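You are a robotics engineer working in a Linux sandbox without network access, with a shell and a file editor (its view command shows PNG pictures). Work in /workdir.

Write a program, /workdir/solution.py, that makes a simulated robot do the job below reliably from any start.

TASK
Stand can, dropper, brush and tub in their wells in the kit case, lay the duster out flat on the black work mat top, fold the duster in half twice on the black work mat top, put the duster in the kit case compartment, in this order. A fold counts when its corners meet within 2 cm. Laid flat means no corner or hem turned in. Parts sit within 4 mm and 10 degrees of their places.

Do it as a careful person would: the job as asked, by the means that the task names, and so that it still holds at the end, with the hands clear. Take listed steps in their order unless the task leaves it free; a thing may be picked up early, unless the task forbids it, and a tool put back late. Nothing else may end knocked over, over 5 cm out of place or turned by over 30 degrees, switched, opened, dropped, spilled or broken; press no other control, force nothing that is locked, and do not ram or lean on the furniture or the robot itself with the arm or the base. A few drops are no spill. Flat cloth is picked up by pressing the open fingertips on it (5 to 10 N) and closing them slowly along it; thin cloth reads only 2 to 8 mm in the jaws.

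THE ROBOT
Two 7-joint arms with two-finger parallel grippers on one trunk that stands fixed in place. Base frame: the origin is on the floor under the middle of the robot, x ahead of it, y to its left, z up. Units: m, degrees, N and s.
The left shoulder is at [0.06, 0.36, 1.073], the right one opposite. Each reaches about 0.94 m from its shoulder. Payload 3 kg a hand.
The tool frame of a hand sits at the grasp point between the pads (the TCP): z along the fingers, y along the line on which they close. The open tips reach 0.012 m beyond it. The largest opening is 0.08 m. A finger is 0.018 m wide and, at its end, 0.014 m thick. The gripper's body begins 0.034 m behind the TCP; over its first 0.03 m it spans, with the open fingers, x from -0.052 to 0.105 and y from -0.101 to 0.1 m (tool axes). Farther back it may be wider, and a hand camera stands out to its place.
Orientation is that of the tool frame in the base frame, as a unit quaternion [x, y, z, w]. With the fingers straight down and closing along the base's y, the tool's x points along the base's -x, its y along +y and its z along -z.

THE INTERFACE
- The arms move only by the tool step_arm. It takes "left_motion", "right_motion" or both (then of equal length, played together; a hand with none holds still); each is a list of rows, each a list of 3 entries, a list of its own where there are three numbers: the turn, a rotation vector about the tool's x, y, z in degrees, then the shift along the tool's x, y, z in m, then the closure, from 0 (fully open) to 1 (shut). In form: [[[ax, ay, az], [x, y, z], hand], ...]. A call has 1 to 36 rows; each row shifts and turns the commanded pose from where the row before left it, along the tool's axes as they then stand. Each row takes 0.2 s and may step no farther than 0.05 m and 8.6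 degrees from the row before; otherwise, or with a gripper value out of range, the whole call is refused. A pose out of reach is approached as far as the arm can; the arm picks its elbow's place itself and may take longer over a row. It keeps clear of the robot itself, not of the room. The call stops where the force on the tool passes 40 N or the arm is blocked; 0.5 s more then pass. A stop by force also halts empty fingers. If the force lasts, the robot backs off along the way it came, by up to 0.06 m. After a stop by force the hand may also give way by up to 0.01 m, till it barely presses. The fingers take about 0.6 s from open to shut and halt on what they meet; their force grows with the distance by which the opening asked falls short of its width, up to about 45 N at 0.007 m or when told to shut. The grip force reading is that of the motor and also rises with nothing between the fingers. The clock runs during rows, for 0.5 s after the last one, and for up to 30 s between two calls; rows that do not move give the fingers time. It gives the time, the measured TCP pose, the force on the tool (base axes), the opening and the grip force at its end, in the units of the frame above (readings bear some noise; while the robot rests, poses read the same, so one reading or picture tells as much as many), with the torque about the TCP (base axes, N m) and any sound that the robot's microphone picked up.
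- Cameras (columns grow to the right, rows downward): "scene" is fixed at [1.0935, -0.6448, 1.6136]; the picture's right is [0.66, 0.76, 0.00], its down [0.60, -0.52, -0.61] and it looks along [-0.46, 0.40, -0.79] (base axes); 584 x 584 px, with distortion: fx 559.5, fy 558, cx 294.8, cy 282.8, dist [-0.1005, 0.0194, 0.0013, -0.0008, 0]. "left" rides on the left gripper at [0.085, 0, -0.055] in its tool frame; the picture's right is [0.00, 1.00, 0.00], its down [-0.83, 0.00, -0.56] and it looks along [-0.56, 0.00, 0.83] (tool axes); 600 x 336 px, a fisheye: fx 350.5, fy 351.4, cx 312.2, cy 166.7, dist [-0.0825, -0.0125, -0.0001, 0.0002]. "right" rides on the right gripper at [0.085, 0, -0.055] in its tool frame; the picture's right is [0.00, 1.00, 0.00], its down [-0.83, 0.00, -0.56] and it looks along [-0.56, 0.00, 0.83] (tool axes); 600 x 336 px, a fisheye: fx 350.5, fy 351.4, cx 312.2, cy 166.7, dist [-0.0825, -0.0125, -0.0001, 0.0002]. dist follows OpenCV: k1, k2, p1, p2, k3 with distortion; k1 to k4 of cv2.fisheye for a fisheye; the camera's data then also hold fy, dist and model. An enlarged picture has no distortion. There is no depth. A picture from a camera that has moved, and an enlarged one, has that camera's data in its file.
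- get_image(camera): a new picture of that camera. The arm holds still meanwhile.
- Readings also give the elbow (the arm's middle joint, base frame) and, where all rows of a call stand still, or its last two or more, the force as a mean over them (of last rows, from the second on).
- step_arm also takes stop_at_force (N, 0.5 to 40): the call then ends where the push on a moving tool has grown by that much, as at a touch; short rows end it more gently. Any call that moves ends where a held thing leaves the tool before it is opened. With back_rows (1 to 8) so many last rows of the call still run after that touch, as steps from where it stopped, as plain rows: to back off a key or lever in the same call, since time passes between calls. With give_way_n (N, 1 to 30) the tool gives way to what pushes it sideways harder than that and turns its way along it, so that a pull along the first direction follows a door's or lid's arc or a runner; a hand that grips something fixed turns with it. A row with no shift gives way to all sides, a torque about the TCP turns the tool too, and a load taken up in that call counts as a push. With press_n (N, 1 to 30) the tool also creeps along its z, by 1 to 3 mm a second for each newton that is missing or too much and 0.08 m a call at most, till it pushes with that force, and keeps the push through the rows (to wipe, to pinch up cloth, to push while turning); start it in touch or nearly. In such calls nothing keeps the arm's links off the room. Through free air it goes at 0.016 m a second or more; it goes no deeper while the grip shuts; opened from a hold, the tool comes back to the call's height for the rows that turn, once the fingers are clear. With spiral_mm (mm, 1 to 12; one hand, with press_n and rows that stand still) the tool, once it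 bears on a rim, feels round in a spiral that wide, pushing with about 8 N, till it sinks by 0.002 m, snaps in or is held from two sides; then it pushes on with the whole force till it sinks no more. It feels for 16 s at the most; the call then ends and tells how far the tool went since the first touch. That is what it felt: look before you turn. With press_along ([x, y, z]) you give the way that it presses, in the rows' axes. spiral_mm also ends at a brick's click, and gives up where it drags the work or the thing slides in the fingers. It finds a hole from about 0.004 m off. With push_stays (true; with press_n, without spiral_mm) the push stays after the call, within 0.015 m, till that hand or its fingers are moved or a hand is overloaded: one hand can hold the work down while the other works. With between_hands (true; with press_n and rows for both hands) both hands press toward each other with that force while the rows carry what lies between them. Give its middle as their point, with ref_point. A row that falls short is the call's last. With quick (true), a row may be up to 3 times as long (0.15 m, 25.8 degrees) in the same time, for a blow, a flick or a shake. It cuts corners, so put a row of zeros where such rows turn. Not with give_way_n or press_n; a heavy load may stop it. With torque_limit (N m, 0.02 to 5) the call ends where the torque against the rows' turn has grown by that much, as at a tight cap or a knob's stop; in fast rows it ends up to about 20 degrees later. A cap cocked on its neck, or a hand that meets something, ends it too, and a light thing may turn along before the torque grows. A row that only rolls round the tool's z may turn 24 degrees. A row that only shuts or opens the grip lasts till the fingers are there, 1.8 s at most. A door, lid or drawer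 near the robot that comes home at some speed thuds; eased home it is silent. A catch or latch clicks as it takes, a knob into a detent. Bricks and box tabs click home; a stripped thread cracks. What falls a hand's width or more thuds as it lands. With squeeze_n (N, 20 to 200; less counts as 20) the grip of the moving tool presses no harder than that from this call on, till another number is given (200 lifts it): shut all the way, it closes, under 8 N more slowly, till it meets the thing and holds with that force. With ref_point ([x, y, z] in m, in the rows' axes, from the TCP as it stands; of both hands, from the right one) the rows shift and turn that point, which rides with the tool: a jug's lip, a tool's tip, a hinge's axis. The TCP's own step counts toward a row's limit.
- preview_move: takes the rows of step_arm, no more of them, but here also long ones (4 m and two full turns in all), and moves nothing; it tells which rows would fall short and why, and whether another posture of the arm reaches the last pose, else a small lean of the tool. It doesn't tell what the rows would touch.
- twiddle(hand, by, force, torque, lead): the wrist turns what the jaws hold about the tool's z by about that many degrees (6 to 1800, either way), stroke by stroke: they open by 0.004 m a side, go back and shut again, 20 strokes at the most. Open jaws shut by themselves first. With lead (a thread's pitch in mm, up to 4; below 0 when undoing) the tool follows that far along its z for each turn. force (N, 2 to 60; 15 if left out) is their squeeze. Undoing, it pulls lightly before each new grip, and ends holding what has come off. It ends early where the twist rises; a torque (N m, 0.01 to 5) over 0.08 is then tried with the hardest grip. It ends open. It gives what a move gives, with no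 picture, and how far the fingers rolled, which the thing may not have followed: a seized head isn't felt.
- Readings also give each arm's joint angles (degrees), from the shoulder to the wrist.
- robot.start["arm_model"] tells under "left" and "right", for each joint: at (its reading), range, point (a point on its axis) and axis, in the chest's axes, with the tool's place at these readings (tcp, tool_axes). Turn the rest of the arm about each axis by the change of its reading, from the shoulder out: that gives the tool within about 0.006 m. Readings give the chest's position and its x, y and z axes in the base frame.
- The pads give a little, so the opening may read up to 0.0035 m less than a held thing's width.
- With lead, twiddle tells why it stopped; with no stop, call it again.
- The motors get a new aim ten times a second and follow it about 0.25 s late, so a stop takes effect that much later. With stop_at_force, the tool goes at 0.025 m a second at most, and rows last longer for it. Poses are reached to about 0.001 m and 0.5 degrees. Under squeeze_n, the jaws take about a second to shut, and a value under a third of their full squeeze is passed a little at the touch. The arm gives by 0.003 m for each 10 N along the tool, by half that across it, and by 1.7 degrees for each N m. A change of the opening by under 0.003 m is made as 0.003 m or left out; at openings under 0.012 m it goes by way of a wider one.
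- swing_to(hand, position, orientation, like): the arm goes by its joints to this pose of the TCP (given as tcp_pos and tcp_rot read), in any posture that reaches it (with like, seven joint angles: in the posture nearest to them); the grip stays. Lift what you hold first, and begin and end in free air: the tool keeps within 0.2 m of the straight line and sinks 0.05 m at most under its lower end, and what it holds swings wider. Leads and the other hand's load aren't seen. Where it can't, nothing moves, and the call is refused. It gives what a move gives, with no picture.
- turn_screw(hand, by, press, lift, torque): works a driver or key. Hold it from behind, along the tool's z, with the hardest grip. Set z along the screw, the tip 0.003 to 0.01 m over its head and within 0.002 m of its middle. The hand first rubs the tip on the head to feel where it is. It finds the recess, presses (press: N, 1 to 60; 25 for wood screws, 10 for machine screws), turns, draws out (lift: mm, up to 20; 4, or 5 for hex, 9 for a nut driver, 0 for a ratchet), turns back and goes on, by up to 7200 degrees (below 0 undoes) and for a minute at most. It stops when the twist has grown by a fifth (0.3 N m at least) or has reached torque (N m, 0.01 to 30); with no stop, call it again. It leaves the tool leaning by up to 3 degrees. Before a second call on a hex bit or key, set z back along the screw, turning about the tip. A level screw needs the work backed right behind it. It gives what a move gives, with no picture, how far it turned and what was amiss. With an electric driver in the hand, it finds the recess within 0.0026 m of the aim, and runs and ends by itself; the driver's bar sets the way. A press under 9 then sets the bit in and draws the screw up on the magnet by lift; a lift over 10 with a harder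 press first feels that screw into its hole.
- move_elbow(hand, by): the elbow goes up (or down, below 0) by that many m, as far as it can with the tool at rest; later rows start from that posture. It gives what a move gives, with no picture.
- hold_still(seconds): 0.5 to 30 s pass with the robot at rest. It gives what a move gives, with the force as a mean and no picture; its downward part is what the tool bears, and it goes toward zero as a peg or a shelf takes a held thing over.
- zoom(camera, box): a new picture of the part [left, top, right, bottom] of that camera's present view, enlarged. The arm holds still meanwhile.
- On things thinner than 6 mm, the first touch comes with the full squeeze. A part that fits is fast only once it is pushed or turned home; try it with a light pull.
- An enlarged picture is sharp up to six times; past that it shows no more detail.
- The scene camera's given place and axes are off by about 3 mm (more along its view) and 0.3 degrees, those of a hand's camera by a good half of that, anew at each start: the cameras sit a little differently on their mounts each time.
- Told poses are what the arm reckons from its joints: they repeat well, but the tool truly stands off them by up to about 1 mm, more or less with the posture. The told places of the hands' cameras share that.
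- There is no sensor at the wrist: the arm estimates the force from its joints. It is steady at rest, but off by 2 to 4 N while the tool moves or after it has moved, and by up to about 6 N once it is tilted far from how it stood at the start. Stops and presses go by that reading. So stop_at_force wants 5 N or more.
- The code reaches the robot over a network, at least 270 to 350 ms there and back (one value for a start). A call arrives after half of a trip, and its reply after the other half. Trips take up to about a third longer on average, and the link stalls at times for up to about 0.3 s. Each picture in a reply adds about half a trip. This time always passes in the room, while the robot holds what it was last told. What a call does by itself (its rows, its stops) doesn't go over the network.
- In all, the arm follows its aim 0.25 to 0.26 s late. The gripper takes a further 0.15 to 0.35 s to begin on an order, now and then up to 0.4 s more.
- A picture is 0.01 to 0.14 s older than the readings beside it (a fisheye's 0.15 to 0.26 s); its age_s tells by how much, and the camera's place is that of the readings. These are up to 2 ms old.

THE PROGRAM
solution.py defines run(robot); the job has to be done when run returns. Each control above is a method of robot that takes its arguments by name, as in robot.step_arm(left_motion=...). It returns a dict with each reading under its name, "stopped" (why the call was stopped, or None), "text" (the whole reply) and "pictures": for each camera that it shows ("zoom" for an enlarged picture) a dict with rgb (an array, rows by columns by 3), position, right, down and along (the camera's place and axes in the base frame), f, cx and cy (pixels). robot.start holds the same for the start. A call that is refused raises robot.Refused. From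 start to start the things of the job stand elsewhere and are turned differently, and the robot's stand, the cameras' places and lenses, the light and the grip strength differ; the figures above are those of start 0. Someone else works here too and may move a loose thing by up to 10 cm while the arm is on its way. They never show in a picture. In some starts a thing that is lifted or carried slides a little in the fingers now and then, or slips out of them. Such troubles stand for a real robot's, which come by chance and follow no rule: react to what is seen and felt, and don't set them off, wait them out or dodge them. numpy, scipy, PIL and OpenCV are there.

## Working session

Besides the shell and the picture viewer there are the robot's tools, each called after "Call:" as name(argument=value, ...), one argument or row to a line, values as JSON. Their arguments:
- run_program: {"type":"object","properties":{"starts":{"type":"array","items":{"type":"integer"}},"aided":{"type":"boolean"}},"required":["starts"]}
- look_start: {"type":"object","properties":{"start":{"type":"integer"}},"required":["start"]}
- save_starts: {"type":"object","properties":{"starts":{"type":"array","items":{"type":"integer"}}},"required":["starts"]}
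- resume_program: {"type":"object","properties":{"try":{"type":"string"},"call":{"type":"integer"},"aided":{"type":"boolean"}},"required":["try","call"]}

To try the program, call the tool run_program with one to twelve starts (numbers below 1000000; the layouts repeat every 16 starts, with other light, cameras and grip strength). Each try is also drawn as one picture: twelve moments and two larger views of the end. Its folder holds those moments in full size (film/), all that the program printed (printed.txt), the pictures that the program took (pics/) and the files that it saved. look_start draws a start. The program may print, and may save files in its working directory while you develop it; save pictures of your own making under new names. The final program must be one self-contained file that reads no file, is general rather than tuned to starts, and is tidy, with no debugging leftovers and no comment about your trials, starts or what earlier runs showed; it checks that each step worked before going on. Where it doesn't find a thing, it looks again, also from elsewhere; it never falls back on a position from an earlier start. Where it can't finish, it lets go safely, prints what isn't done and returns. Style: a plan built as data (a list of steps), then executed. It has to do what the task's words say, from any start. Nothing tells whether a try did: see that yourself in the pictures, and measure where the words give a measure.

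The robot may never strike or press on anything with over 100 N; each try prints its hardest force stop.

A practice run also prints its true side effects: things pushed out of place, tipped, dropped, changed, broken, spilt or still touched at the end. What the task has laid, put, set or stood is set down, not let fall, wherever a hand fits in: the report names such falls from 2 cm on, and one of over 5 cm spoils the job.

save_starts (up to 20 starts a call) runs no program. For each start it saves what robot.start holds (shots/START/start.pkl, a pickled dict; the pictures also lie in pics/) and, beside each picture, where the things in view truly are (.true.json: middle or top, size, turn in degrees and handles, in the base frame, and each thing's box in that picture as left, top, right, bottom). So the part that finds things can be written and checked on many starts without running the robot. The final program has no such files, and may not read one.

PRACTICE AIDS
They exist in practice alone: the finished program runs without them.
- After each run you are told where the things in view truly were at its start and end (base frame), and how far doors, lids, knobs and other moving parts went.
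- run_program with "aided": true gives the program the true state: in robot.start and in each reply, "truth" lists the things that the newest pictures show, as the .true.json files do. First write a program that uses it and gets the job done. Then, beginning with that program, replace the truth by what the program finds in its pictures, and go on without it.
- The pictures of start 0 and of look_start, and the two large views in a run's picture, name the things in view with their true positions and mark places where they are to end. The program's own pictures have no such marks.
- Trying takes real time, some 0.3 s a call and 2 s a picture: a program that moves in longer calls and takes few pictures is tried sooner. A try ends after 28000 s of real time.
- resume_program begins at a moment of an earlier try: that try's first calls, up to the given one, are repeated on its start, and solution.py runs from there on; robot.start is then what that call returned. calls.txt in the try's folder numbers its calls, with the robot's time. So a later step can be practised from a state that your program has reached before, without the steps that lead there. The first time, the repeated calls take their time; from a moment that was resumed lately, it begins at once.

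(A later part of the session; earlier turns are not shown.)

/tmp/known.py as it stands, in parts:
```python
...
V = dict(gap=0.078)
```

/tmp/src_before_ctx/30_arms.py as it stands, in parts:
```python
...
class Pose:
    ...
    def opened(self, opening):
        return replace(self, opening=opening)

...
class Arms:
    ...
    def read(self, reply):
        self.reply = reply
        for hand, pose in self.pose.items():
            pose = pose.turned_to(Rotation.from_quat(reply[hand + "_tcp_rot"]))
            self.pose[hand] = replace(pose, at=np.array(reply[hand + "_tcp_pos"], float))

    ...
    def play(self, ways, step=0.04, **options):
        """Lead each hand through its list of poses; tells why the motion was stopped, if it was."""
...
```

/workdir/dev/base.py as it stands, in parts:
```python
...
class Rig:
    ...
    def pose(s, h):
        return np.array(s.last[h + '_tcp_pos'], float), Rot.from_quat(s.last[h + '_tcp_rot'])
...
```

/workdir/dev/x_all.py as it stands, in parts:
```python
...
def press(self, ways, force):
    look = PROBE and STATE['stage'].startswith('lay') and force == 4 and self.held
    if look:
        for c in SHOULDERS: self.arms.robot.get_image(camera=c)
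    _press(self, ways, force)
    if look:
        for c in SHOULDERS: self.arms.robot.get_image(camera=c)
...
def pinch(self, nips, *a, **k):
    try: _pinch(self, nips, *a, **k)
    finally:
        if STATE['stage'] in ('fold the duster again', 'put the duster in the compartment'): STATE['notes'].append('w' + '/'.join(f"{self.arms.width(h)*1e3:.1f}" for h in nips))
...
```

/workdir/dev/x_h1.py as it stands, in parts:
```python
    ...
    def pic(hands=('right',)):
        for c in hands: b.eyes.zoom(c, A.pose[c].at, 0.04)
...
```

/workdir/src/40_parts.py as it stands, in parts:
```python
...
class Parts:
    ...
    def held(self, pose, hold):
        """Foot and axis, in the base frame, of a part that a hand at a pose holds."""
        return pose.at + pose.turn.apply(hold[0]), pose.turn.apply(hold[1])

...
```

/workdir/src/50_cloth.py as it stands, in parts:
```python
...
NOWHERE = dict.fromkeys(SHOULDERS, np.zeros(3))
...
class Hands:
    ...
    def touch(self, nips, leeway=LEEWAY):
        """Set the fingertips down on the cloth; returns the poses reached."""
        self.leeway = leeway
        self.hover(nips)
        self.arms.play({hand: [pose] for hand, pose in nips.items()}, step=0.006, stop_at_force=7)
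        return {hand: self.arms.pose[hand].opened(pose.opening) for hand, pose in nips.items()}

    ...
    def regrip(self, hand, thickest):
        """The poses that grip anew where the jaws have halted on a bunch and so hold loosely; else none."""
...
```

```bash
cd /workdir; cat src/60_duster.py; cat dev/h.sh; cat dev/x_h1.py; cat dev/x_all.py; cat dev/build.sh
```

```text
# ---------------------------------------------------------------- spreading, folding and stowing the duster

RUMPLED, OPEN, FLAT, STRIP, SQUARE, STOWED = range(6)               # how far the duster has got
ASIDE = Pose(np.array([0.52, 0.25, 1.04]), -90.0, opening=GAP)      # where the left hand waits
FOLD_HEADING = 160      # the first fold is laid down this way, so that both hands reach the second
STRIP_GAP = 0.06        # a pinch of two layers gathers this much
WHOLE, HALF = (0.255, 0.28), (0.108, 0.156)                         # the lengths of a spread and of a folded side


class Duster:
    """Spreads the duster on the mat, folds it and stows it."""

    def __init__(self, bench):
        self.bench, self.arms, self.eyes = bench, bench.arms, bench.eyes
        self.hands = Hands(bench.arms)
        self.outline = None
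        self.stage = RUMPLED

    def has_got_to(self, stage):
        return self.stage >= stage

    def on_mat(self, x, y, z):
        """A point counted from the mat's middle, along the base's axes."""
        return np.r_[self.bench.mat.origin + [x, y], z]

    def margin(self, points):
        """How far inside the mat's edge the outermost of the points lies."""
        return MAT_SIDE / 2 - np.abs(self.bench.mat.from_base(points)).max()

    def looks(self, stage):
        """Whether the outline last seen fits a stage."""
        outline = self.outline
        if stage == STOWED:
            return within(self.bench.case.from_base(outline.rim), CASE_COMPARTMENT, -0.004).all()
        if stage == SQUARE:
            return outline.share < 0.31
        if stage == STRIP:
            return 0.46 < outline.share < 0.56 and outline.has_sides(HALF, (0.24, 0.29))
        if stage == FLAT:
            return (outline.share > 0.97 and outline.has_sides(WHOLE, WHOLE) and outline.bluntest_corner() < 109
                    and self.margin(outline.rim) > -0.006)
        return stage == RUMPLED or outline.share > 0.66 and self.margin(outline.middle) > 0

    def look(self, around, radius=0.2):
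        """Look down on a place; tells whether the duster is there, all of it in view."""
        above = {hand: in_reach(hand, pose.raised_to(max(pose.at[2], TRAVEL_Z)))
                 for hand, pose in parted(self.arms.pose, 0.025).items()}
        aside = ASIDE.shifted([0, max(around[1] + 0.1, 0), 0])
        self.arms.move({"left": [above["left"], above["left"].toward(aside, 0.25), aside],
                        "right": [above["right"], above["right"],
                                  looking_at(around - [0.04, 0, 0], 2.5 * radius, 0, opening=GAP)]}, step=0.048)
        for hand in SHOULDERS:
            self.arms.unwind(hand)
        view = self.eyes.zoom("right", around, radius)
        self.outline = find_duster(view, around, 1.3 * radius)
        return self.outline is not None and view.shows(self.outline.rim, border=4).all()

    def find(self, around=None):
        """Get the duster's outline where it is thought to be; else wherever a view of the whole bench shows it."""
        if around is not None and self.look(around):
            return
        for view in self.bench.overviews():
            rough = self.outline or find_duster(view, np.r_[BENCH_MIDDLE, CLOTH_Z], 0.7, 0.003)
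            if rough and (self.look(rough.middle) or self.outline and self.look(self.outline.middle, 0.24)):
                return
            self.outline = None
        raise Trouble("the duster is not to be seen")

    def judge(self, aim, around=None):
        """Look at the duster, on the mat unless told otherwise, and note how far it has got, up to an aim."""
        self.find(self.on_mat(0, 0, MAT_Z) if around is None else around)
        self.stage = next(filter(self.looks, range(aim, -1, -1)))

    def lift_from_dish(self):
        """Pinch the two near corners, clear of the dish's walls, and lift them till the duster hangs spread."""
        corners = self.outline.corners()
        forward = bearing(corners[2] + corners[3] - corners[0] - corners[1])
        ahead, left = heading(forward), heading(forward + 90)
        wider = 0.008 * min(self.hands.misses, 3)
        depth = (self.outline.rim @ ahead).min() + 0.034 + wider / 2
        self.hands.pinch({hand: nip(hand, corner + ahead * (depth - corner @ ahead) + inset * left, forward, yaw,
                                    gap + wider, (0, 12), 0.762)
                          for hand, corner, inset, yaw, gap in (("left", corners[0], -0.012, -90, 0.026),
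                                                                ("right", corners[1], 0.017, 90, GAP))})
        start = self.hands.middle()
        self.hands.carry([self.hands.placed(start + 0.01 * ahead, start[2] + 0.06)], step=0.02)
        self.hands.held = {hand: Pose(start + [0, side * 0.116, 0], -90 * side) for hand, side in zip(SHOULDERS, (1, -1))}
        self.hands.carry([self.hands.placed(start - [0, 0.05, 0], 1.02)], step=0.035)

    def take_near_corners(self):
        """Pinch the near corners, close to their side edges. Returns the heading faced and how deep the pinches are."""
        corners = self.outline.corners()
        forward = bearing(corners[0] - corners[1]) - 90
        ahead, left = heading(forward), heading(forward + 90)
        nips = {}
        for hand, corner, side in zip(SHOULDERS, corners, (1, -1)):
            edge = (self.outline.beside(corner, -40 * side) - corner) @ left
            point = corner + ahead * (0.010 + 0.004 * (self.hands.misses % 3) + GAP / 2) + left * (edge - side * 0.013)
            nips[hand] = nip(hand, point, forward, -side * 110)
        if np.linalg.norm(nips["left"].at - nips["right"].at) < 0.155:
            del nips["left"]        # there is no room for both hands
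        self.hands.pinch(nips, dict.fromkeys(SHOULDERS, -ahead))
        return forward, (self.hands.middle() - corners[:2].mean(0)) @ ahead

    def lay_away(self, turn=0.0):
        """Drape the hanging duster away from the robot, so that its free edge lies flat on the near side."""
        stations = ((-0.16, 1.03, 0), (-0.15, 0.995, 0), (-0.06, 0.91, 10), (0.02, 0.845, 20), (0.07, 0.795, 25))
        way = drawn_in([self.hands.placed(self.on_mat(x, 0.01, 0), z, turn, lean * heading(0)) for x, z, lean in stations],
                       leeway=10)
        self.hands.carry(way[:1], step=0.035)
        self.hands.carry(way[1:])
        self.hands.release(opening=GAP)

    def open_out(self):
        """Lift the duster by its near corners, so that the rest falls open, and lay it on the mat."""
        self.find(self.outline and self.outline.middle)
        if self.bench.mat.from_base(self.outline.middle)[1] > MAT_SIDE / 2:
            self.lift_from_dish()
            self.lay_away()
        else:
            forward, _ = self.take_near_corners()
            self.hands.lift(0.04, DUSTER_SIDE)
            self.lay_away(-forward)
        self.judge(OPEN)

    def pull_taut(self):
        """Draw the near corners back and apart, till the sides and the near edge have no slack."""
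        corners = self.outline.corners()
        left = unit(corners[0] - corners[1])
        apart = np.clip(DUSTER_SIDE - np.linalg.norm(corners[0] - corners[1]), 0, 0.04) / 2 + 0.002
        back = np.cross(UP, left)
        nips, ways = {}, {}
        for hand, near, far, side in zip(SHOULDERS, corners, corners[::-1], (1, -1)):
            nips[hand] = nip(hand, near - 0.012 * back - 0.012 * side * left, bearing(back), -90 * side, 0)
            slack = np.clip(DUSTER_SIDE - np.linalg.norm(near - far), 0, 0.04)
            ways[hand] = back * (slack + np.clip(self.margin(near + slack * back) - 0.005, 0, 0.008)) + side * apart * left
        self.hands.tug(nips, ways)

    def lay_flat(self):
        """Take the near corners, drape the duster toward the robot and pull it taut."""
        forward, inset = self.take_near_corners()
        length, toward = DUSTER_SIDE - inset, heading(180)
        self.hands.lift(0.04, length + 0.03)
        self.hands.drape(steep_drape(length, 0.008), self.on_mat(inset - 0.133, 0.012, 0.768), toward, -forward, step=0.022)
        self.hands.unpinch(dict.fromkeys(SHOULDERS, toward))
        self.judge(OPEN)
        for _ in range(2):
            if self.stage < FLAT and self.outline.share > 0.88:
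                self.pull_taut()
                self.judge(FLAT)
        if self.stage < FLAT:
            self.stage = RUMPLED        # the far corners fall open when it is lifted next, the near ones the time after

    def fold_once(self):
        """Pinch both ends of the middle line, lift it till the halves hang together, and drape them."""
        corners = self.outline.corners()
        left, right = (corners[0] + corners[3]) / 2, (corners[1] + corners[2]) / 2
        line = bearing(left - right)
        self.hands.pinch({hand: nip(hand, end + 0.001 * heading(line - 90) - side * 0.02 * heading(line), line + 90, -90 * side)
                          for hand, end, side in zip(SHOULDERS, (left, right), (1, -1))})
        length, toward = (DUSTER_SIDE - GAP) / 2, heading(FOLD_HEADING)
        self.hands.lift(0.04, length + 0.03)
        middle = self.on_mat(np.clip(0.695 - self.bench.mat.origin[0], -0.055, -0.045), 0.012, 0.761)
        self.hands.drape(steep_drape(length, 0.012), middle + toward * (length - DUSTER_SIDE / 4), toward,
                         FOLD_HEADING - 90 - line, trail=12)
        self.hands.release(toward)
        self.judge(STRIP)

    def bulges(self, hand, toward):
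        """Whether the lowest layer has caught on a hand's front finger, and so loops out ahead of it."""
        pose, view = self.arms.pose[hand], self.eyes.look(hand)
        ahead = 0.006 * np.sign(pose.turn.inv().apply(toward)[1])
        below_finger = pose.at + pose.turn.apply([(0.009, ahead, z) for z in np.arange(0.012, 0.03, 0.001)])
        return view.sample(below_finger, colour_map(view, "yellow")).mean() > 0.08

    def fold_again(self):
        """Fold the strip as the sheet was folded: the left hand at its closed edge, the right at the open one."""
        corners = self.outline.corners(FOLD_HEADING + 180)
        toward = unit(corners[2] - corners[3])
        closed, opened = corners[:2].mean(0), corners[2:].mean(0)
        across = np.cross(toward, UP)

        # The hands lean apart to clear each other; the right one stands well in, so that it presses both layers.
        self.hands.pinch({hand: nip(hand, point, bearing(toward), bearing(across) - 90 - 90 * np.sign(lean), STRIP_GAP,
                                    -lean * across[:2], TOUCH_Z + 0.001, leeway=0)
                          for hand, point, lean in (("left", closed - 0.010 * across, 24.5), ("right", opened + 0.021 * across, -7))},
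                         thickest=0.0055, leeway=0, force=12)
        self.hands.held["right"] = replace(self.hands.held["right"].shifted(-0.003 * across), lean=18 * across[:2])
        length, turn = (DUSTER_SIDE - STRIP_GAP) / 2 + 0.005, -10
        toward = heading(bearing(toward) + turn)
        drape = partial(self.hands.drape, end=self.on_mat(-0.06, -0.09, 0.765), toward=toward, turn=turn, trail=20)
        self.hands.lift(0.04, length + 0.03)
        drape(trailing_drape(length))
        for _ in range(2):
            caught = [hand for hand in SHOULDERS if self.bulges(hand, toward)]
            if not caught:
                break
            self.hands.grip_anew(caught)
            drape([(0.04, 0.6 * length), (0.1, length + 0.03), *trailing_drape(length)])
        self.hands.release(toward, 0.04, 0.015)
        self.judge(SQUARE)

    def stow(self):
        """Take the folded duster by its last fold and draw it, its front well clear of the wall, into the compartment."""
        case, rim, middle = self.bench.case, self.outline.rim, self.outline.middle
        corners = self.outline.corners(FOLD_HEADING - 90)
        out, along = heading(bearing(corners[0] - corners[1]) + 90), heading(case.yaw - 90)
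        edge = middle + out * ((rim - middle) @ out)[np.abs(np.cross(rim - middle, out)[:, 2]) < 0.012].max()
        gap = 0.036 + 0.004 * self.hands.misses

        # The hand stands almost upright, so that its inner finger pins all the layers while the outer one slides.
        self.hands.pinch({"right": nip("right", edge + (0.004 - gap / 2) * out, bearing(out), -30, gap, -3 * out[:2], TOUCH_Z + 0.002)},
                         {"right": out})
        turn = (bearing(along) - bearing(out) + 180) % 360 - 180
        x, wall = np.mean(CASE_COMPARTMENT, 0)[0] - 0.005, CASE_OUTLINE[1][1]
        stations = ((0.11, 0.785, -5), (0.07, 0.815, -13), (0.035, 0.835, -17), (-0.02, 0.835, -17), (-0.08, 0.815, -13),
                    (-0.112, 0.785, -5), (-0.145, 0.765, 3))
        reached = case.from_base(edge)[1] - wall
        ahead = [station for station in stations if station[0] < reached] or stations[-1:]
        self.hands.carry([self.hands.placed(self.hands.middle() + 0.02 * out * (reached > 0.06), 0.775)]
                         + [self.hands.placed(case.to_base(x, wall + y, 0), z, turn, lean * along) for y, z, lean in ahead],
                         step=0.011)
        self.hands.release(along, sweep=0.008)
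        self.judge(STOWED, case.to_base(x, 0, MAT_Z))

    def recover(self):
        """After a mishap: lay down what the hands still hold, and look how the duster lies."""
        arms, hands = self.arms, self.hands
        arms.read(arms.robot.hold_still(seconds=0.5))
        height = max((arms.pose[hand].at[2] for hand in hands.held), default=0)
        if height > 0.82:
            hands.held = {hand: arms.pose[hand].opened(0) for hand in hands.held if hands.holds(hand)}
            if hands.held:
                self.lay_away()
        elif height > 0.775:
            hands.release()
        elif hands.held:
            hands.unpinch(hands.outward)
        self.judge(self.stage, self.outline and self.outline.middle)
#!/bin/bash
cd /workdir; bash dev/res.sh "088_start213 088_start5 088_start216 088_start209 088_start7 088_start212" dev/$1.py "V = $2"
def run(robot):
    b, D = resumed(robot, STRIP); A = b.arms; H = D.hands; STATE['order'] = [3, 2, 1, 0]
    C = np.array(TRUTH['duster']['own_corners']); far = C[:, 1] > C[:, 1].mean()
    lo = lambda idx: sorted(idx, key=lambda k: C[k] @ heading(-20))
    (c0, c3), (c1, c2) = lo(np.where(far)[0]), lo(np.where(~far)[0]); STATE['order'] = V.get('order', [3, 2, 1, 0])
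    corners = D.outline.corners(FOLD_HEADING + 180)
    closed, opened = corners[:2].mean(0), corners[2:].mean(0)
    toward = unit(corners[2] - corners[3]); across = np.cross(toward, UP); sh = V.get('shift', 0) * toward
    gap, gapl, force = V.get('gap', 0.06), V.get('gapl', V.get('gap', 0.06)), V.get('force', 7)
    def leaning(hand, point, lean, side, gap):
        return nip(hand, point + sh, bearing(toward), bearing(across) - 90 - 90 * side, gap, -side * lean * across[:2], TOUCH_Z + 0.001, leeway=0)
    il, ll, ir, lr = V.get('nips', (0.010, 24.5, 0.021, 7))
    nips = {'left': leaning('left', closed - il * across, ll, 1, gapl), 'right': leaning('right', opened + ir * across, lr, -1, gap)}
    def pic(hands=('right',)):
        for c in hands: b.eyes.zoom(c, A.pose[c].at, 0.04)
    def show(tag):
        pic(SHOULDERS if V.get('both') else ('right',))
        C = own(); t = unit(np.cross(UP, A.pose['right'].at - A.pose['left'].at)); a = np.cross(t, UP)
        if tag == 'lift': print(tag, 'a', mm((C - C.mean(0)) @ a), 't', mm(abs((C - A.pose['right'].at) @ t) - 0.09), [round(A.width(h) * 1e3, 1) for h in SHOULDERS], end=' ')
        else: print(tag, 'a', mm((C - C.mean(0)) @ a), 't', mm((C - C.mean(0)) @ t), maxd(C), end=' ')
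    if V.get('film'):
        H.held, H.nips, H.outward = H.touch(nips, 0), nips, NOWHERE
        steps = int((gap - 0.008) / 0.0045); W = {h: [p.opening] * 4 + [*np.linspace(p.opening, 0.008, steps + 1)[1:], 0, 0, 0] for h, p in nips.items()}
        cuts = [0, 4 + steps // 4, 4 + steps // 2, 4 + 3 * steps // 4, 4 + steps, 99]
        for i, j in zip(cuts, cuts[1:]):
            H.press({h: [A.pose[h].opened(w) for w in W[h][i:j]] for h in nips}, force); pic()
        H.held = {h: A.pose[h].opened(0) for h in nips}
    else:
        H.pinch(nips, thickest=0.0055, leeway=0, force=force); pic()
    if 'after' in V: V['after'](H, A, nips, pic)
    H.held["right"] = replace(H.held["right"].shifted(-0.003 * across), lean=V.get('hold', 18) * across[:2])
    length, turn = (DUSTER_SIDE - gap) / 2 + 0.005, -10
    toward = heading(bearing(toward) + turn)
    H.lift(0.04); show('lift'); H.lift(length + 0.03 - 0.04)
    H.drape(trailing_drape(length), end=D.on_mat(-0.06, -0.09, 0.765), toward=toward, turn=turn, trail=20); show('end')
import json
def rec(**k): log('REC', json.dumps(k, default=lambda v: np.round(v, 5).tolist()))
def mm(v): return str((np.array(v)*1000).round().astype(int).tolist()).replace(' ', '')
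def maxd(C): return round(max(np.linalg.norm(p-q) for p in C for q in C)*1000)
def by_place(C): return [int(np.argmax(C[:, :2] @ d)) for d in ((-1,1), (-1,-1), (1,-1), (1,1))]
STATE = dict(order=[0,1,2,3], notes=[], stage='')
def own():
    t = TRUTH.get('duster'); return None if t is None else np.array(t['own_corners'])[STATE['order']]
_judge = Duster.judge
def judge(self, aim, around=None):
    _judge(self, aim, around); o = self.outline; C = own()
    log('   JUDGE', aim, self.stage, round(o.share, 3), round(o.bluntest_corner()), TRUTH.get('duster'))
    if C is None: return
    if aim == FLAT: STATE['order'] = by_place(np.array(TRUTH['duster']['own_corners']))
    rec(stage=STATE['stage'], tag='done', aim=aim, got=self.stage, C=own(), Q=o.corners(), n=self.arms.robot.n)
    F = np.array([-heading(FOLD_HEADING), heading(FOLD_HEADING-90)]).T
    if aim == STRIP: STATE['notes'].append(f"f1 {mm((C[3]-C[0])@F)}{mm((C[2]-C[1])@F)}")
    if aim == SQUARE: STATE['notes'].append(f"f2 {maxd(C)} {mm((C-C.mean(0))@F)}")
    if aim == STOWED: STATE['notes'].append(f"end {maxd(C)}")
Duster.judge = judge
_lift = Hands.lift
def lift(self, *rises):
    if STATE['stage'].startswith('fold') and PROBE and len(rises) > 1:
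        _lift(self, rises[0]); rises = rises[1:]
        for c in SHOULDERS: self.arms.robot.get_image(camera=c)
        rec(stage=STATE['stage'], tag='lift', C=own(), **{h: self.arms.pose[h].at for h in SHOULDERS}, w=[self.arms.width(h) for h in SHOULDERS], n=self.arms.robot.n)
    _lift(self, *rises)
Hands.lift = lift
_press = Hands.press
def press(self, ways, force):
    look = PROBE and STATE['stage'].startswith('lay') and force == 4 and self.held
    if look:
        for c in SHOULDERS: self.arms.robot.get_image(camera=c)
    _press(self, ways, force)
    if look:
        for c in SHOULDERS: self.arms.robot.get_image(camera=c)
Hands.press = press
_pinch = Hands.pinch
def pinch(self, nips, *a, **k):
    try: _pinch(self, nips, *a, **k)
    finally:
        if STATE['stage'] in ('fold the duster again', 'put the duster in the compartment'): STATE['notes'].append('w' + '/'.join(f"{self.arms.width(h)*1e3:.1f}" for h in nips))
Hands.pinch = pinch
_bulges = Duster.bulges
def bulges(self, hand, toward):
    r = _bulges(self, hand, toward); C = own()
    if r: STATE['notes'].append(f"bulge {hand} {maxd(C) if C is not None else ''}")
    return r
Duster.bulges = bulges
_plan = plan
def plan(bench):
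    def wrap(step):
        def act():
            STATE['stage'] = step.name; log('=====', step.name, 'call', bench.arms.robot.n)
            try: step.act()
            except Exception as e:
                log('TROUBLE', traceback.format_exc() if not isinstance(e, Trouble) else e)
                raise Trouble(str(e).replace('; the commanded pose is now the measured one', '')[-70:]) if isinstance(e, Trouble) else e
        def recover():
            log('===== recover', step.name, 'call', bench.arms.robot.n); step.recover()
        return replace(step, act=act, recover=recover)
    return [wrap(s) for s in _plan(bench) if not any(k in s.name for k in SKIP)]
_run = run
PROBE = False; SKIP = ()
def run(robot):
    try: _run(Spy(robot))
    except Exception as e:
        log(traceback.format_exc()); print('CRASH', repr(e)[:200])
    print(*STATE['notes'])
#!/bin/bash
# build.sh experiment.py
cd /workdir; cat src/[0-8]*.py dev/devtools.py "$@" > solution.py; python3 -m py_compile solution.py && rm -rf __pycache__
```

```bash
cd /workdir; cat src/00_head.py src/30_arms.py src/80_plan.py src/25_outline.py; cat dev/res.sh dev/devtools.py
```

```text
"""Pack the cleaning kit: stand four parts in their wells, spread the duster, fold it twice and stow it."""
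from collections import Counter
from collections.abc import Callable
from contextlib import suppress
from dataclasses import dataclass, replace
from functools import partial
from itertools import product

import cv2
import numpy as np
from scipy import ndimage
from scipy.optimize import least_squares
from scipy.spatial import cKDTree
from scipy.spatial.transform import Rotation

UP = np.array([0.0, 0.0, 1.0])

# ---------------------------------------------------------------- what the things are like (m)

TABLE_Z = 0.740
MAT_Z = 0.742
MAT_SIDE = 0.34
BENCH_MIDDLE = (0.8, -0.2)
RIGHT_RANGE = ((0.5, -0.8), (1.0, 0.0))     # the stretch of table where the right hand can work

# The case's frame: origin in the middle of the row of wells, x away from the compartment.
CASE_FLOOR_Z, CASE_BLOCK_Z, CASE_RIM_Z = 0.744, 0.7695, 0.774
CASE_OUTLINE = ((-0.217, -0.103), (0.039, 0.103))
CASE_BLOCK = ((-0.035, -0.099), (0.035, 0.099))
CASE_COMPARTMENT = ((-0.212, -0.099), (-0.036, 0.099))


@dataclass(frozen=True)
class Part:
    """A round part. Heights count from its foot."""
    name: str
    rings: tuple        # (height, radius) at each corner of its outline and each change of colour
    bands: tuple        # (from, to, colour)
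    grip_height: float
    grip_width: float
    well_y: float
    well_radius: float

    @property
    def height(self):
        return self.rings[-1][0]

    @property
    def radius(self):
        return max(r for _, r in self.rings)

    def radius_at(self, height):
        return np.interp(height, *zip(*self.rings))


CAN = Part(
    "can", rings=((.002, .0179), (.0243, .0178), (.0588, .0178), (.0833, .0182), (.106, .0183), (.108, .0171)),
    bands=((.005, .021, "red"), (.027, .056, "label"), (.062, .104, "red")),
    grip_height=0.094, grip_width=0.037, well_y=0.0715, well_radius=0.0194)
DROPPER = Part(
    "dropper", rings=((.002, .0101), (.0129, .0100), (.031, .0101), (.043, .0102), (.046, .0102), (.0505, .0069),
                      (.0593, .007), (.0626, .0029), (.074, .0015)),
    bands=((.004, .011, "leaf"), (.015, .029, "label"), (.033, .041, "leaf"), (.045, .048, "label"),
           (.053, .061, "leaf")),
    grip_height=0.050, grip_width=0.020, well_y=0.0265, well_radius=0.0114)
BRUSH = Part(
    "brush", rings=((0, .014), (.031, .0139), (.048, .0116), (.057, .0118), (.083, .0145), (.090, .010)),
    bands=((.004, .044, "wood"), (.061, .088, "black")),
    grip_height=0.079, grip_width=0.028, well_y=-0.0145, well_radius=0.0149)
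TUB = Part(
    "tub", rings=((0, .0227), (.018, .0226), (.0458, .0227), (.065, .0235), (.0766, .0236)),
    bands=((.003, .015, "blue"), (.021, .043, "label"), (.049, .062, "blue"), (.067, .075, "label")),
    grip_height=0.066, grip_width=0.047, well_y=-0.0685, well_radius=0.0244)
PARTS = (CAN, DROPPER, BRUSH, TUB)




# ---------------------------------------------------------------- the arms

class Trouble(Exception):
    """A step did not go as planned."""


DOWN = Rotation.from_quat([0, 1, 0, 0])
FULL_OPENING = 0.08
SHOULDERS = {"left": np.array([0.06, 0.36, 1.073]), "right": np.array([0.06, -0.36, 1.073])}
LENS = np.array([0.085, 0.0, -0.055])       # a hand camera's place in the tool frame


@dataclass(frozen=True, eq=False)
class Pose:
    """A hand's pose. At yaw 0 the jaws close along y; `lean` tilts the fingers toward +x and +y (degrees)."""
    at: np.ndarray
    yaw: float
    lean: tuple = (0.0, 0.0)
    opening: float = 0.0

    @property
    def turn(self):
        tilt = Rotation.from_rotvec(np.cross([*self.lean[:2], 0.0], UP), degrees=True)
        return tilt * Rotation.from_euler("z", self.yaw, degrees=True) * DOWN

    @property
    def pointing(self):
        return self.turn.apply(UP)

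    def turned_to(self, turn):
        """This pose with another orientation, its yaw counted on from the present one."""
        pointing = turn.apply(UP)
        lean = unit(pointing[:2]) * np.degrees(np.arccos(np.clip(-pointing[2], -1, 1)))
        extra = (turn.inv() * replace(self, lean=lean).turn).as_rotvec(degrees=True)[2]
        return replace(self, yaw=self.yaw + extra, lean=lean)

    def tipped(self, old, new):
        """This pose turned the shortest way that takes one direction to another."""
        return self.turned_to(Rotation.align_vectors([new], [old])[0] * self.turn)

    def shifted(self, by):
        return replace(self, at=self.at + np.asarray(by, float))

    def raised_to(self, z):
        return replace(self, at=np.r_[self.at[:2], z])

    def opened(self, opening):
        return replace(self, opening=opening)

    def toward(self, other, share):
        def mix(a, b):
            return np.add(a, share * np.subtract(b, a))
        return Pose(mix(self.at, other.at), mix(self.yaw, other.yaw), mix(self.lean[:2], other.lean[:2]),
                    mix(self.opening, other.opening))

    def degrees_to(self, other):
        return np.linalg.norm([other.yaw - self.yaw, *np.subtract(other.lean[:2], self.lean[:2])])


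def looking_at(target, distance, yaw, lean=(0.0, 0.0), opening=FULL_OPENING):
    """The pose whose camera has a target at that distance, in the part of its picture free of the fingers."""
    pose = Pose(np.asarray(target, float), yaw, lean, opening)
    sight = np.array([-np.sin(np.radians(28)), 0.0, np.cos(np.radians(28))])
    return pose.shifted(-pose.turn.apply(LENS + distance * sight))


def reach_left(hand, pose):
    """How much farther the arm could stretch at a pose."""
    pointing = pose.pointing
    to_shoulder = SHOULDERS[hand] - (pose.at - 0.207 * pointing)
    along = to_shoulder @ pointing
    return 0.708 - np.hypot(along, np.linalg.norm(to_shoulder - along * pointing) - 0.088)


class Arms:
    """Moves the hands through poses and keeps their last readings."""

    def __init__(self, robot):
        self.robot = robot
        self.pose = {hand: Pose(np.zeros(3), 0.0, opening=robot.start[hand + "_width"]) for hand in SHOULDERS}
        self.read(robot.start)

    def read(self, reply):
        self.reply = reply
        for hand, pose in self.pose.items():
            pose = pose.turned_to(Rotation.from_quat(reply[hand + "_tcp_rot"]))
            self.pose[hand] = replace(pose, at=np.array(reply[hand + "_tcp_pos"], float))

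    def width(self, hand):
        return self.reply[hand + "_width"]

    def rows(self, hand, poses):
        rows = []
        for a, b in zip([self.pose[hand], *poses], poses):
            back = a.turn.inv()
            rows.append([(back * b.turn).as_rotvec(degrees=True).tolist(), back.apply(b.at - a.at).tolist(),
                         float(np.clip(1 - b.opening / FULL_OPENING, 0, 1))])
        return rows

    def between(self, ways, step, degrees):
        """Fill in poses so that no row is longer than `step` or turns more than `degrees`."""
        filled = {hand: [self.pose[hand]] for hand in ways}
        for goals in zip(*ways.values()):
            legs = [(poses[-1], goal) for poses, goal in zip(filled.values(), goals)]
            count = int(max(max(np.linalg.norm(b.at - a.at) / step, a.degrees_to(b) / degrees) for a, b in legs)) + 1
            for poses, (a, b) in zip(filled.values(), legs):
                poses += [a.toward(b, (k + 1) / count) for k in range(count)]
        return {hand: poses[1:] for hand, poses in filled.items()}

    def play(self, ways, step=0.04, **options):
        """Lead each hand through its list of poses; tells why the motion was stopped, if it was."""
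        filled = self.between(ways, step, 7.5)
        for first in range(0, len(next(iter(filled.values()))), 36):
            batch = {hand: poses[first:first + 36] for hand, poses in filled.items()}
            reply = self.robot.step_arm(**{hand + "_motion": self.rows(hand, poses) for hand, poses in batch.items()},
                                        **options)
            self.pose.update({hand: poses[-1] for hand, poses in batch.items()})
            self.read(reply)
            if reply["stopped"]:
                return reply["stopped"]
            for hand, poses in batch.items():
                if "press_n" not in options and np.linalg.norm(self.pose[hand].at - poses[-1].at) > 0.014:
                    return f"the {hand} arm fell short"
        return None

    def move(self, ways, step=0.04, **options):
        """As `play`, where nothing should stop the hands."""
        stopped = self.play(ways, step, **options)
        if stopped:
            raise Trouble(stopped)

    def unwind(self, hand):
        """Bring an arm whose shoulder has wound up back to a plain posture. The hand must be high, in free air."""
        joints, pose = self.reply[hand + "_joint angles"], self.pose[hand]
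        if max(abs(joints[0]), abs(joints[2])) > 55:
            with suppress(self.robot.Refused):
                self.read(self.robot.swing_to(hand=hand, position=pose.at.tolist(), orientation=pose.turn.as_quat().tolist(),
                                              like=[0, 0, 0, 120, 0, 60, float(pose.yaw)]))

    def can_follow(self, hand, poses):
        rows = self.rows(hand, self.between({hand: poses}, 1.0, 45)[hand])
        return not any("fall short" in key for key in self.robot.preview_move(**{hand + "_motion": rows}))


class Eyes:
    """Takes pictures, with each camera's seat as far as it is known."""

    def __init__(self, robot, arms):
        self.robot, self.arms = robot, arms
        self.first = robot.start["pictures"]
        self.first_pose = dict(arms.pose)
        self.mount = {camera: None for camera in self.first}

    def look(self, camera):
        return View(self.robot.get_image(camera=camera)["pictures"][camera], self.mount[camera])

    def lens(self, camera):
        """The camera as it stands now, without a new picture."""
        picture = dict(self.first[camera])
        if camera in SHOULDERS:
            then, now = self.first_pose[camera], self.arms.pose[camera]
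            turn = now.turn * then.turn.inv()
            picture.update({axis: turn.apply(picture[axis]) for axis in ("right", "down", "along")},
                           position=now.at + turn.apply(picture["position"] - then.at))
        return View(picture)

    def zoom(self, camera, target, radius):
        """An enlarged picture of what lies within a radius of a target."""
        lens = self.lens(camera)
        size = np.array(lens.rgb.shape[1::-1])
        half = min(lens.focal[0] * radius / np.linalg.norm(target - lens.origin), size.min() / 2)
        middle = np.clip(lens.project(target), half, size - half)
        box = [int(v) for v in (*(middle - half), *(middle + half))]
        return View(self.robot.zoom(camera=camera, box=box)["pictures"]["zoom"], self.mount[camera])


# ---------------------------------------------------------------- keeping clear

def hand_boxes(opening):
    """The hand, with the space between its jaws, as boxes (low corner, high corner) in the tool frame."""
    boxes = [((-.022, -.102, -.060), (.022, .102, -.034)), ((-.032, -.102, -.126), (.032, .102, -.060)),
             ((-.052, -.022, -.110), (0.0, .022, -.050)), ((.073, -.016, -.090), (.114, .016, -.046)),
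             ((.030, -.012, -.110), (.090, .012, -.070)), ((-.050, -.050, -.250), (.050, .050, -.110))]
    for back, front, thickness in ((-.005, .012, .016), (-.020, -.005, .021), (-.034, -.020, .026)):
        outer = opening / 2 + thickness
        boxes.append(((-.0105, -outer, back), (.0105, outer, front)))
    return np.array(boxes)


def clearance(pose, points):
    """The gap between the hand and the nearest of the points, or the table."""
    boxes, turn = hand_boxes(pose.opening), pose.turn.as_matrix()
    middles, halves = boxes.mean(1), (boxes[:, 1] - boxes[:, 0]) / 2
    gap = pose.at[2] + (middles @ turn[2] - halves @ np.abs(turn[2])).min() - MAT_Z
    local = (points[np.linalg.norm(points - pose.at, axis=1) < 0.2] - pose.at) @ turn
    outside = np.abs(local[:, None] - middles) - halves
    return (np.linalg.norm(np.maximum(outside, 0), axis=-1) + np.minimum(outside.max(-1), 0)).min(initial=gap)


def part_skin(part, foot, axis=UP):
    """Points all over a part."""
    across = unit(np.cross(axis, [0.3, 0.5, 0.8]))
    spokes = Rotation.from_rotvec(np.outer(np.arange(0, 360, 30), axis), degrees=True).apply(across)
    heights = np.linspace(0, part.height, 11)[:, None, None]
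    return np.r_[(foot + heights * axis + part.radius_at(heights) * spokes).reshape(-1, 3), [foot + part.height * axis]]


def case_skin(case):
    """Points all over the rim of the case and its block of wells."""
    cells = grid(CASE_OUTLINE[0], np.add(CASE_OUTLINE[1], 0.003), 0.00645, 0).reshape(-1, 3)[:, :2]
    rim, block = cells[~within(cells, CASE_OUTLINE, 0.005)], cells[within(cells, CASE_BLOCK)][::2]
    return np.r_[case.to_base(*rim.T, CASE_RIM_Z), case.to_base(*block.T, CASE_BLOCK_Z)]


# ---------------------------------------------------------------- the plan

@dataclass(frozen=True, eq=False)
class Step:
    name: str
    act: Callable           # does the step and looks at the outcome
    done: Callable          # tells, from what was last seen, whether the step is done
    recover: Callable       # makes things safe after the step has failed
    tries: int


def plan(bench):
    parts, duster = Parts(bench), Duster(bench)

    def stow_and_look_over():
        duster.stow()
        parts.check_wells()

    return [
        Step("find the mat and the case", bench.get_bearings, bench.has_bearings, bench.clear_hands, 3),
        *(Step(f"stand the {part.name} in its well", partial(parts.stand, part), partial(parts.is_seated, part),
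               parts.recover, 16) for part in PARTS),
        *(Step(name, act, partial(duster.has_got_to, stage), duster.recover, tries) for name, act, stage, tries in (
            ("open the duster out on the mat", duster.open_out, OPEN, 8),
            ("lay the duster flat", duster.lay_flat, FLAT, 8),
            ("fold the duster once", duster.fold_once, STRIP, 4),
            ("fold the duster again", duster.fold_again, SQUARE, 4),
            ("put the duster in the compartment", stow_and_look_over, STOWED, 4)))]


def execute(steps, mishaps):
    """Do the first step that is not done, again and again, till none is left or one has had all its tries."""
    tried, failed = Counter(), None
    while step := failed or next((step for step in steps if not step.done()), None):
        try:
            if failed:
                failed = None
                step.recover()
            elif tried[step] < step.tries:
                step.act()
                if not step.done():
                    raise Trouble("it does not look right")
                tried[step] += 1
            else:
                return
        except mishaps as mishap:
            print(f"{step.name}: {mishap}")
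            tried[step] += 1
            failed = step if tried[step] <= step.tries else None


def run(robot):
    bench = Bench(robot)
    steps = plan(bench)
    execute(steps, (Trouble, robot.Refused))
    bench.clear_hands()
    undone = [step.name for step in steps if not step.done()]
    print("not done: " + "; ".join(undone) if undone else "all done")


# ---------------------------------------------------------------- the duster

DUSTER_SIDE = 0.268
CLOTH_Z = 0.745


class Outline:
    """The duster seen from above: its rim, counter-clockwise, in steps of a millimetre."""

    def __init__(self, rim):
        self.rim = rim
        flat = rim[:, :2].astype(np.float32)
        moments = cv2.moments(flat)
        self.middle = np.array([moments["m10"] / moments["m00"], moments["m01"] / moments["m00"], CLOTH_Z])
        self.share = moments["m00"] / DUSTER_SIDE ** 2        # of the whole duster's area
        self.hull = np.sort(cv2.convexHull(flat, returnPoints=False).ravel())

    def corner_indices(self):
        """The four points of the rim that span the largest quadrilateral."""
        x, y = self.rim[self.hull, :2].T
        spans = ((x[None, :, None] - x[:, None, None]) * (y - y[:, None, None])
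                 - (y[None, :, None] - y[:, None, None]) * (x - x[:, None, None]))
        a, c = np.unravel_index(np.ptp(spans, axis=2).argmax(), spans.shape[:2])
        return np.sort(self.hull[[a, c, spans[a, c].argmin(), spans[a, c].argmax()]])

    def corners(self, forward=0.0):
        """Near left, near right, far right and far left, for one who faces along a heading."""
        corners = self.rim[self.corner_indices()]
        ways = np.array([heading(forward + a) for a in (135, 225, 315, 45)])
        return max((np.roll(corners, k, 0) for k in range(4)), key=lambda turned: (turned * ways).sum())

    def beside(self, point, millimetres):
        """The point of the rim that far on from another."""
        return self.rim[(np.linalg.norm(self.rim - point, axis=1).argmin() + millimetres) % len(self.rim)]

    def bluntest_corner(self):
        """The largest of the corners' angles."""
        arms = [[unit(self.beside(corner, k) - corner) for k in (-22, 22)] for corner in self.corners()]
        return np.degrees(np.arccos(min(a @ b for a, b in arms)))

    def has_sides(self, short, long):
        """Whether two sides lie within one range of lengths and two within another."""
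        corners = self.corners()
        sides = np.sort(np.linalg.norm(corners - np.roll(corners, 1, 0), axis=1))
        return all(low < side < high for side, (low, high) in zip(sides, (short, short, long, long)))


def find_duster(view, around, reach, step=0.001):
    """The outline of the largest yellow patch near a place, or None."""
    plane = grid(around[:2] - reach, around[:2] + reach, step, CLOTH_Z)
    mask = (view.sample(plane, colour_map(view, "yellow")) > 0.5).astype(np.uint8)
    mask = cv2.morphologyEx(mask, cv2.MORPH_CLOSE, np.ones((3, 3), np.uint8))
    patch = max(cv2.findContours(mask, cv2.RETR_EXTERNAL, cv2.CHAIN_APPROX_NONE)[0], key=cv2.contourArea, default=None)
    if patch is None or cv2.contourArea(patch) * step ** 2 < 0.08 * DUSTER_SIDE ** 2:
        return None
    rim = ndimage.gaussian_filter1d(plane[patch[:, 0, 1], patch[:, 0, 0]], 1.0, axis=0, mode="wrap")
    along = np.cumsum(np.linalg.norm(rim - np.roll(rim, 1, 0), axis=1))
    return Outline(np.stack([np.interp(np.arange(0, along[-1], 0.001), along, v, period=along[-1]) for v in rim.T], -1))
#!/bin/bash
# res.sh "runA runB" experiment.py 'V = ...'  : harness for resumed runs; picks the mount by the scene camera's f
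cd /workdir; { echo "KNOWN = {"; for r in $1; do echo "$(python3 -c "import json;print(round(json.load(open('runs/$r/pics/000_scene.json'))['f'],1))"): $(grep -m1 '^mount' runs/$r/log.txt | cut -c7-),"; done; echo "}"; echo "$3"; } > /tmp/known.py
bash dev/build.sh dev/x_all.py dev/x_res.py /tmp/known.py $2


# ======== dev only
import time, traceback, pickle
_LOG = open('log.txt', 'w')
np.set_printoptions(precision=4, suppress=True, linewidth=200)
def log(*a):
    print(*[round(x, 4) if isinstance(x, float) else x for x in a], file=_LOG, flush=True)
TRUTH = {}
_NAMES = {'can': 'spray can', 'dropper': 'oil dropper', 'brush': 'dusting brush', 'tub': 'swab tub'}
class Spy:
    def __init__(s, robot):
        s._r = robot; s.start = dict(robot.start); s.Refused = robot.Refused; s.n = 0; s.t0 = time.time()
        if not s.start.get('pictures') or len(s.start['pictures']) < 3:
            s.start['pictures'] = {}
            for c in ('scene', 'left', 'right'):
                r = robot.get_image(camera=c); s._t(r); s.start['pictures'][c] = r['pictures'][c]
        s._t(robot.start)
    def _t(s, r):
        for t in r.get('truth', []) or []: TRUTH[t['name']] = t
    def __getattr__(s, name):
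        f = getattr(s._r, name)
        def g(**kw):
            r = f(**kw); s.n += 1; s._t(r)
            o = ','.join(f"{k[0]}{len(v)}" if k.endswith('motion') else f'{k}={v}' for k, v in kw.items())
            if name == 'step_arm':
                log(f"#{s.n} t={r['clock']} real={time.time()-s.t0:.0f}", o, 'STOP ' + str(r['stopped']).replace('the force on the tool changed by as much as was asked; the commanded pose now lies on the row\'s line, as far along as the tool got', 'touch').replace('stopped in ', '') if r['stopped'] else '', r.get('sound', ''),
                    *[f"| {h[0]} {r[h+'_tcp_pos']} F{r[h+'_wrist_force']} w{r[h+'_width']} g{r[h+'_gripper_force']} J{[round(j) for j in r[h+'_joint angles']]} R{roll_mm(r,h)} T{Rotation.from_quat(r[h+'_tcp_rot']).inv().apply(r[h+'_wrist_torque'])[0]:.2f}".replace(', ', ',') for h in ('left', 'right') if h + '_motion' in kw])
                extra = {k: v for k, v in r.items() if k not in s._r.start and k not in ('truth', 'pictures', 'arm_model') and 'joints allow' not in k and 'stopped in' not in k and 'mean force' not in k}
                if extra: log('    extra', extra)
            else:
                log(f"#{s.n}", name, o, *[v for k, v in r.items() if 'fall short' in k])
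            return r
        return g
def _wrap(name, show):
    f = globals()[name]
    def g(*a, **k):
        r = f(*a, **k)
        try: log('   ', name, *show(r, *a, **k))
        except Exception as e: log('   ', name, 'logfail', e)
        return r
    globals()[name] = g
def _vs(part, foot, axis):
    t = TRUTH.get(_NAMES[part.name])
    return '' if t is None else f"err {((foot + axis * part.height / 2 - t['centre']) * 1e3).round(1)} tilt {t.get('tilt')}"
_wrap('fit_part', lambda r, v, p, *a, **k: (p.name, r[0], np.degrees(r[1][:2]).round(1), round(r[2], 2), _vs(p, r[0], r[1])))
_wrap('find_fallen_part', lambda r, v, p, *a, **k: (p.name, len(v), *((*r, _vs(p, *r)) if r else ())))
_wrap('fills_well', lambda r, v, p, *a, **k: (p.name, r))
_wrap('sits_at', lambda r, v, p, *a, **k: (p.name, r))
_wrap('follow_case', lambda r, *a, **k: (r,))
_wrap('fit_wells', lambda r, *a, **k: (r[0].origin, round(r[0].yaw, 2), round(r[2], 2)))
_wrap('find_case', lambda r, *a, **k: (r,))
_wrap('find_mat', lambda r, *a, **k: (r,))
_fw = fit_wells
def fit_wells(*a, **k):
    r = _fw(*a, **k)
    if len(a[0]) > 1: log('mount', list(map(float, r[1].round(6))))
    return r
def roll_mm(r, h):
    return round(37 * Rotation.from_quat(r[h + '_tcp_rot']).as_matrix()[2, 1], 2)
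```

```bash
cd /workdir; cat dev/t_f8.py; python3 dev/t_f8.py '088_*'; ls runs | sed 's/_start.*//' | uniq -c | tail -30; nproc
```

```text
"""fold 2: offsets before, at lift and at the end, in the hands' frame"""
import sys,json,numpy as np,glob,re
f=lambda X:' '.join(f"{v:3.0f}" for v in X)
for run in sys.argv[1:]:
  for d in sorted(glob.glob(f'/workdir/runs/{run}')):
    try: L=open(d+'/log.txt').read().splitlines()
    except: continue
    R=[json.loads(l[4:]) for l in L if l.startswith('REC')]
    s=[r for r in R if r.get('aim')==3 and r['got']==3 and r['C']]; l=[r for r in R if r['tag']=='lift' and 'again' in r['stage']]; e=[r for r in R if r.get('aim')==4 and r['C']]
    if not (s and e): continue
    def frame(Q): 
        return Q
    C=np.array(s[0]['C']); t=C[[0,3]].mean(0)-C[[1,2]].mean(0); t[2]=0; t/=np.linalg.norm(t); a=np.array([t[1],-t[0],0])
    b=f"strip a {f((C-C.mean(0))@a*1e3)} t {f([(C[0]-C[3])@t*1e3, (C[2]-C[1])@t*1e3])}"
    m=''
    if l:
        D=np.array(l[0]['C']); r=np.array(l[0]['right']); m=f"lift a {f((D-D.mean(0))@a*1e3)} t {f(abs((D-r)@t*1e3)-90)}"
    E=np.array(e[0]['C']); ang=np.radians(-10); t2=np.array([t[0]*np.cos(ang)-t[1]*np.sin(ang), t[0]*np.sin(ang)+t[1]*np.cos(ang),0]); a2=np.array([t2[1],-t2[0],0])
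    md=max(np.linalg.norm(p-q) for p in E for q in E)*1e3
    i=next((k for k,x in enumerate(L) if '===== fold the duster again' in x),0); P=[x for x in L[i:i+12] if x.startswith('#')]
    T=[float(x) for x in re.findall(r' t=([\d.]+)',' '.join(P[:3]))]
    W=[''.join(re.findall(r'w0\.0\d+ g\d+',x)).replace('w0.00',' ').replace(' g','g') for x in P[2:6] if 'get_image' not in x and '0.79' not in x and '0.89' not in x]
    print(d.split('/')[-1].replace('_start','_').ljust(7), f"{md:3.0f}", b, '|', m, '| end a', f((E-E.mean(0))@a2*1e3), 't', f((E-E.mean(0))@t2*1e3), f"| {T[2]-T[1]:.1f}s" if len(T)>2 else '', *W[:3], 'B' if 'bulge' in open(d+'/printed.txt').read() else '')
088_10   21 strip a  -3  -1   1   3 t   1  -1 | lift a  -3  -2   2   3 t  12   5   5   8 | end a  -6  -4   5   6 t   9  -1  -9   1 | 4.9s  38g22 44g14 
088_209  34 strip a  -2  -3   3   2 t  -3   3 | lift a  -3  -2   4   1 t   2   7   3   4 | end a  -8 -14  11  11 t   9   7 -15  -1 | 5.6s  32g38 38g34 
088_211  17 strip a  -3  -0   0   3 t  -2   0 | lift a  -5   2   3   0 t  -5  -3  -5  -3 | end a  -7   1   4   3 t   4  -0  -8   3 | 6.7s  59g1 64g2  4g17 53g8  42g43 B
088_212  24 strip a  -4  -1   1   4 t   0   1 | lift a -16  10  14  -8 t   4 -11 -12   3 | end a -11   3   7   1 t   8  -3  -9   4 | 6.1s  66g1 7g1  55g1 59g0  31g33 51g3 
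088_213  31 strip a  -4  -2   2   4 t  -4   5 | lift a  -9  -2   8   3 t  17  14   4  12 | end a  -6 -15   9  11 t   9   6 -14  -1 | 9.8s  35g24 46g6  35g34 
088_216  30 strip a  -3  -2   2   3 t  -5   3 | lift a  -4  -4   5   3 t   7  13   5   9 | end a   4 -19   5  10 t   1   7 -10   2 | 11.6s  32g36 43g9  4g22 
088_220  15 strip a  -3  -1   1   3 t  -1  -0 | lift a  -5   0   3   2 t   5   3   2   7 | end a  -2  -8   3   7 t   4   2  -8   2 | 9.6s  35g28 84g3  38g30 
088_223  10 strip a  -4  -1   1   4 t  -2   2 | lift a  -6   1   3   1 t   6   5   3   8 | end a  -4  -1  -1   6 t   3   1  -5   2 | 11.7s  51g8 45g32  33g42  33g42 45g31 B
088_4    13 strip a  -4  -1   1   4 t  -2   3 | lift a  -5   1   2   2 t   7   5   2   9 | end a   0  -6  -0   6 t   3   2  -7   2 | 5.5s  38g18 46g23  38g18 46g24 
088_5    33 strip a  -4  -3   3   4 t  -5   4 | lift a  -4  -2   3   3 t   9  11   6  13 | end a  -9 -14  10  12 t   8   6 -16   1 | 7.4s  36g25 37g21  36g25 37g20 
088_6    15 strip a  -3  -3   3   3 t  -2   3 | lift a  -3  -3   4   2 t   7   6   3   9 | end a  -1  -9   4   6 t   3  -0  -5   2 | 4.8s  33g35 45g33  33g35 45g34 
088_7    30 strip a  -2  -3   3   2 t  -5   6 | lift a -12   5  14  -8 t  -1   4 -12   3 | end a -11   0  16  -6 t   2   7 -12   3 | 11.1s  68g3w0.01g21  4g14 64g0  4g22 B
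      1 062
      1 063
      1 064
      1 065
      1 066
      1 067
     12 068
      1 069
     12 070
      1 071
      1 072
      1 073
      1 074
      1 075
      1 076
      1 077
      1 078
      1 079
     12 080
      1 081
     12 082
      1 083
      1 084
      1 085
     12 086
     12 087
     12 088
      1 089
      1 090
      1 091
2
```

```bash
cd /workdir; ls -t dev | head -80 | tr '\n' ' '; sed -i 's/thickest=0.0055, leeway=0, force=12)/thickest=0.0055, leeway=0)/' src/60_duster.py
python3 - <<'E'
import re
s=open('dev/x_h1.py').read()
s=s.replace("    else:\n        H.pinch(nips, thickest=0.0055, leeway=0, force=force); pic()",
"""    elif 'steps' in V:
        H.held, H.nips, H.outward = H.touch(nips, 0), nips, NOWHERE
        H.press({h: [p.opened(w) for w in [p.opening] * 4 + [*np.linspace(p.opening, 0.008, V['steps'] + 1)[1:], 0, 0, 0]] for h, p in H.held.items()}, force)
        for _ in range(4):
            ways = {hand: way for hand in nips if (way := H.regrip(hand, 0.0055))}
            if ways: A.play(ways)
        H.held = {h: A.pose[h].opened(0) for h in nips}; pic()
    else:
        H.pinch(nips, thickest=0.0055, leeway=0, force=force); pic()""")
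open('dev/x_h1.py','w').write(s)
E
bash dev/h.sh x_h1 "dict(nips=(0.010,24.5,0.008,18))"; cat dev/x_res.py | head -40; cat dev/zs.py
```

```text
t_edge.py zs.py h.sh x_h1.py t_lift2.py x_all.py devtools.py t_f8.py t_lift.py sq3.py t_f7.py x_s5.py t.sh x_t1.py sq2.py t_marg.py t_black.py x_s4.py t_f6.py s.sh g.sh x_g1.py t_f5.py t_f4.py sq.py x_pr.py zp.py strip.py x_f10.py x_s3.py x_e2.py t_bulge.py t_f1.py x_f9.py x_f8.py x_f7.py x_f6.py order.py x_f5.py t_f3.py x_res.py x_f4.py x_s2.py x_e1.py t_f2.py jp.py t_case.py mock.py x_s1.py res.sh t_st.py mock2.py t_chk.py x_pv.py x_f3.py x_strip.py x_f2.py x_w2.py t_rec.py t_q2.py x_q2.py x_q1.py x_l1.py x_w1.py xlib.py t_dish.py x_r2.py lg.sh x_r1.py t_out.py x_parts.py x_p2.py t_fall.py t_plan.py t_plan2.py x_c6.py x_m2.py x_m1.py x_c5.py tops.py def resumed(robot, stage):
    b = Bench(Spy(robot)); f = b.eyes.first['scene']['f']
    b.eyes.mount['right'] = np.array(KNOWN[min(KNOWN, key=lambda k: abs(k - f))])
    b.mat = Frame(np.array(TRUTH['black work mat top']['top'][:2]), 0); b.case = Frame(np.array(TRUTH['kit case compartment']['top'][:2]) + [0.124, 0], 0)
    D = Duster(b); D.stage = stage; around = D.on_mat(0, 0, MAT_Z)
    D.outline = find_duster(b.eyes.zoom('right', around, 0.2), around, 0.26)
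    return b, D
def local(D):
    C = own()[:, :2]; Q = D.outline.corners()[:, :2]; m = C.mean(0); Q = np.roll(Q, -np.linalg.norm(Q-m, axis=1).argmin(), 0)
    v = unit(Q[1]-Q[2]+Q[0]-Q[3]); return mm((C-m) @ np.array([[v[1], -v[0]], v]).T) + str(maxd(own()))
"""zs.py size cols skip run...: the zoom pictures of resumed runs"""
import sys,glob,cv2,numpy as np
size,cols,skip=map(int,sys.argv[1:4]); ims=[]
for run in sys.argv[4:]:
    d=glob.glob(f'/workdir/runs/{run}*')[0]; row=[]
    for p in sorted(glob.glob(d+'/pics/*zoom.png'))[skip:]:
        im=cv2.imread(p); im=cv2.resize(im,(size,size),interpolation=cv2.INTER_AREA); im=np.clip(255*(im/255.)**0.7,0,255).astype(np.uint8); cv2.putText(im,run+' '+p[-12:-9],(3,14),0,0.5,(255,255,255),1); row.append(im)
    ims+=row+[np.zeros_like(row[0])]*(-len(row)%cols if len(row)>cols/2 else 0)
ims+= [np.zeros_like(ims[0])]*(-len(ims)%cols)
cv2.imwrite('/tmp/m.png',np.vstack([np.hstack(ims[i:i+cols]) for i in range(0,len(ims),cols)]))
```

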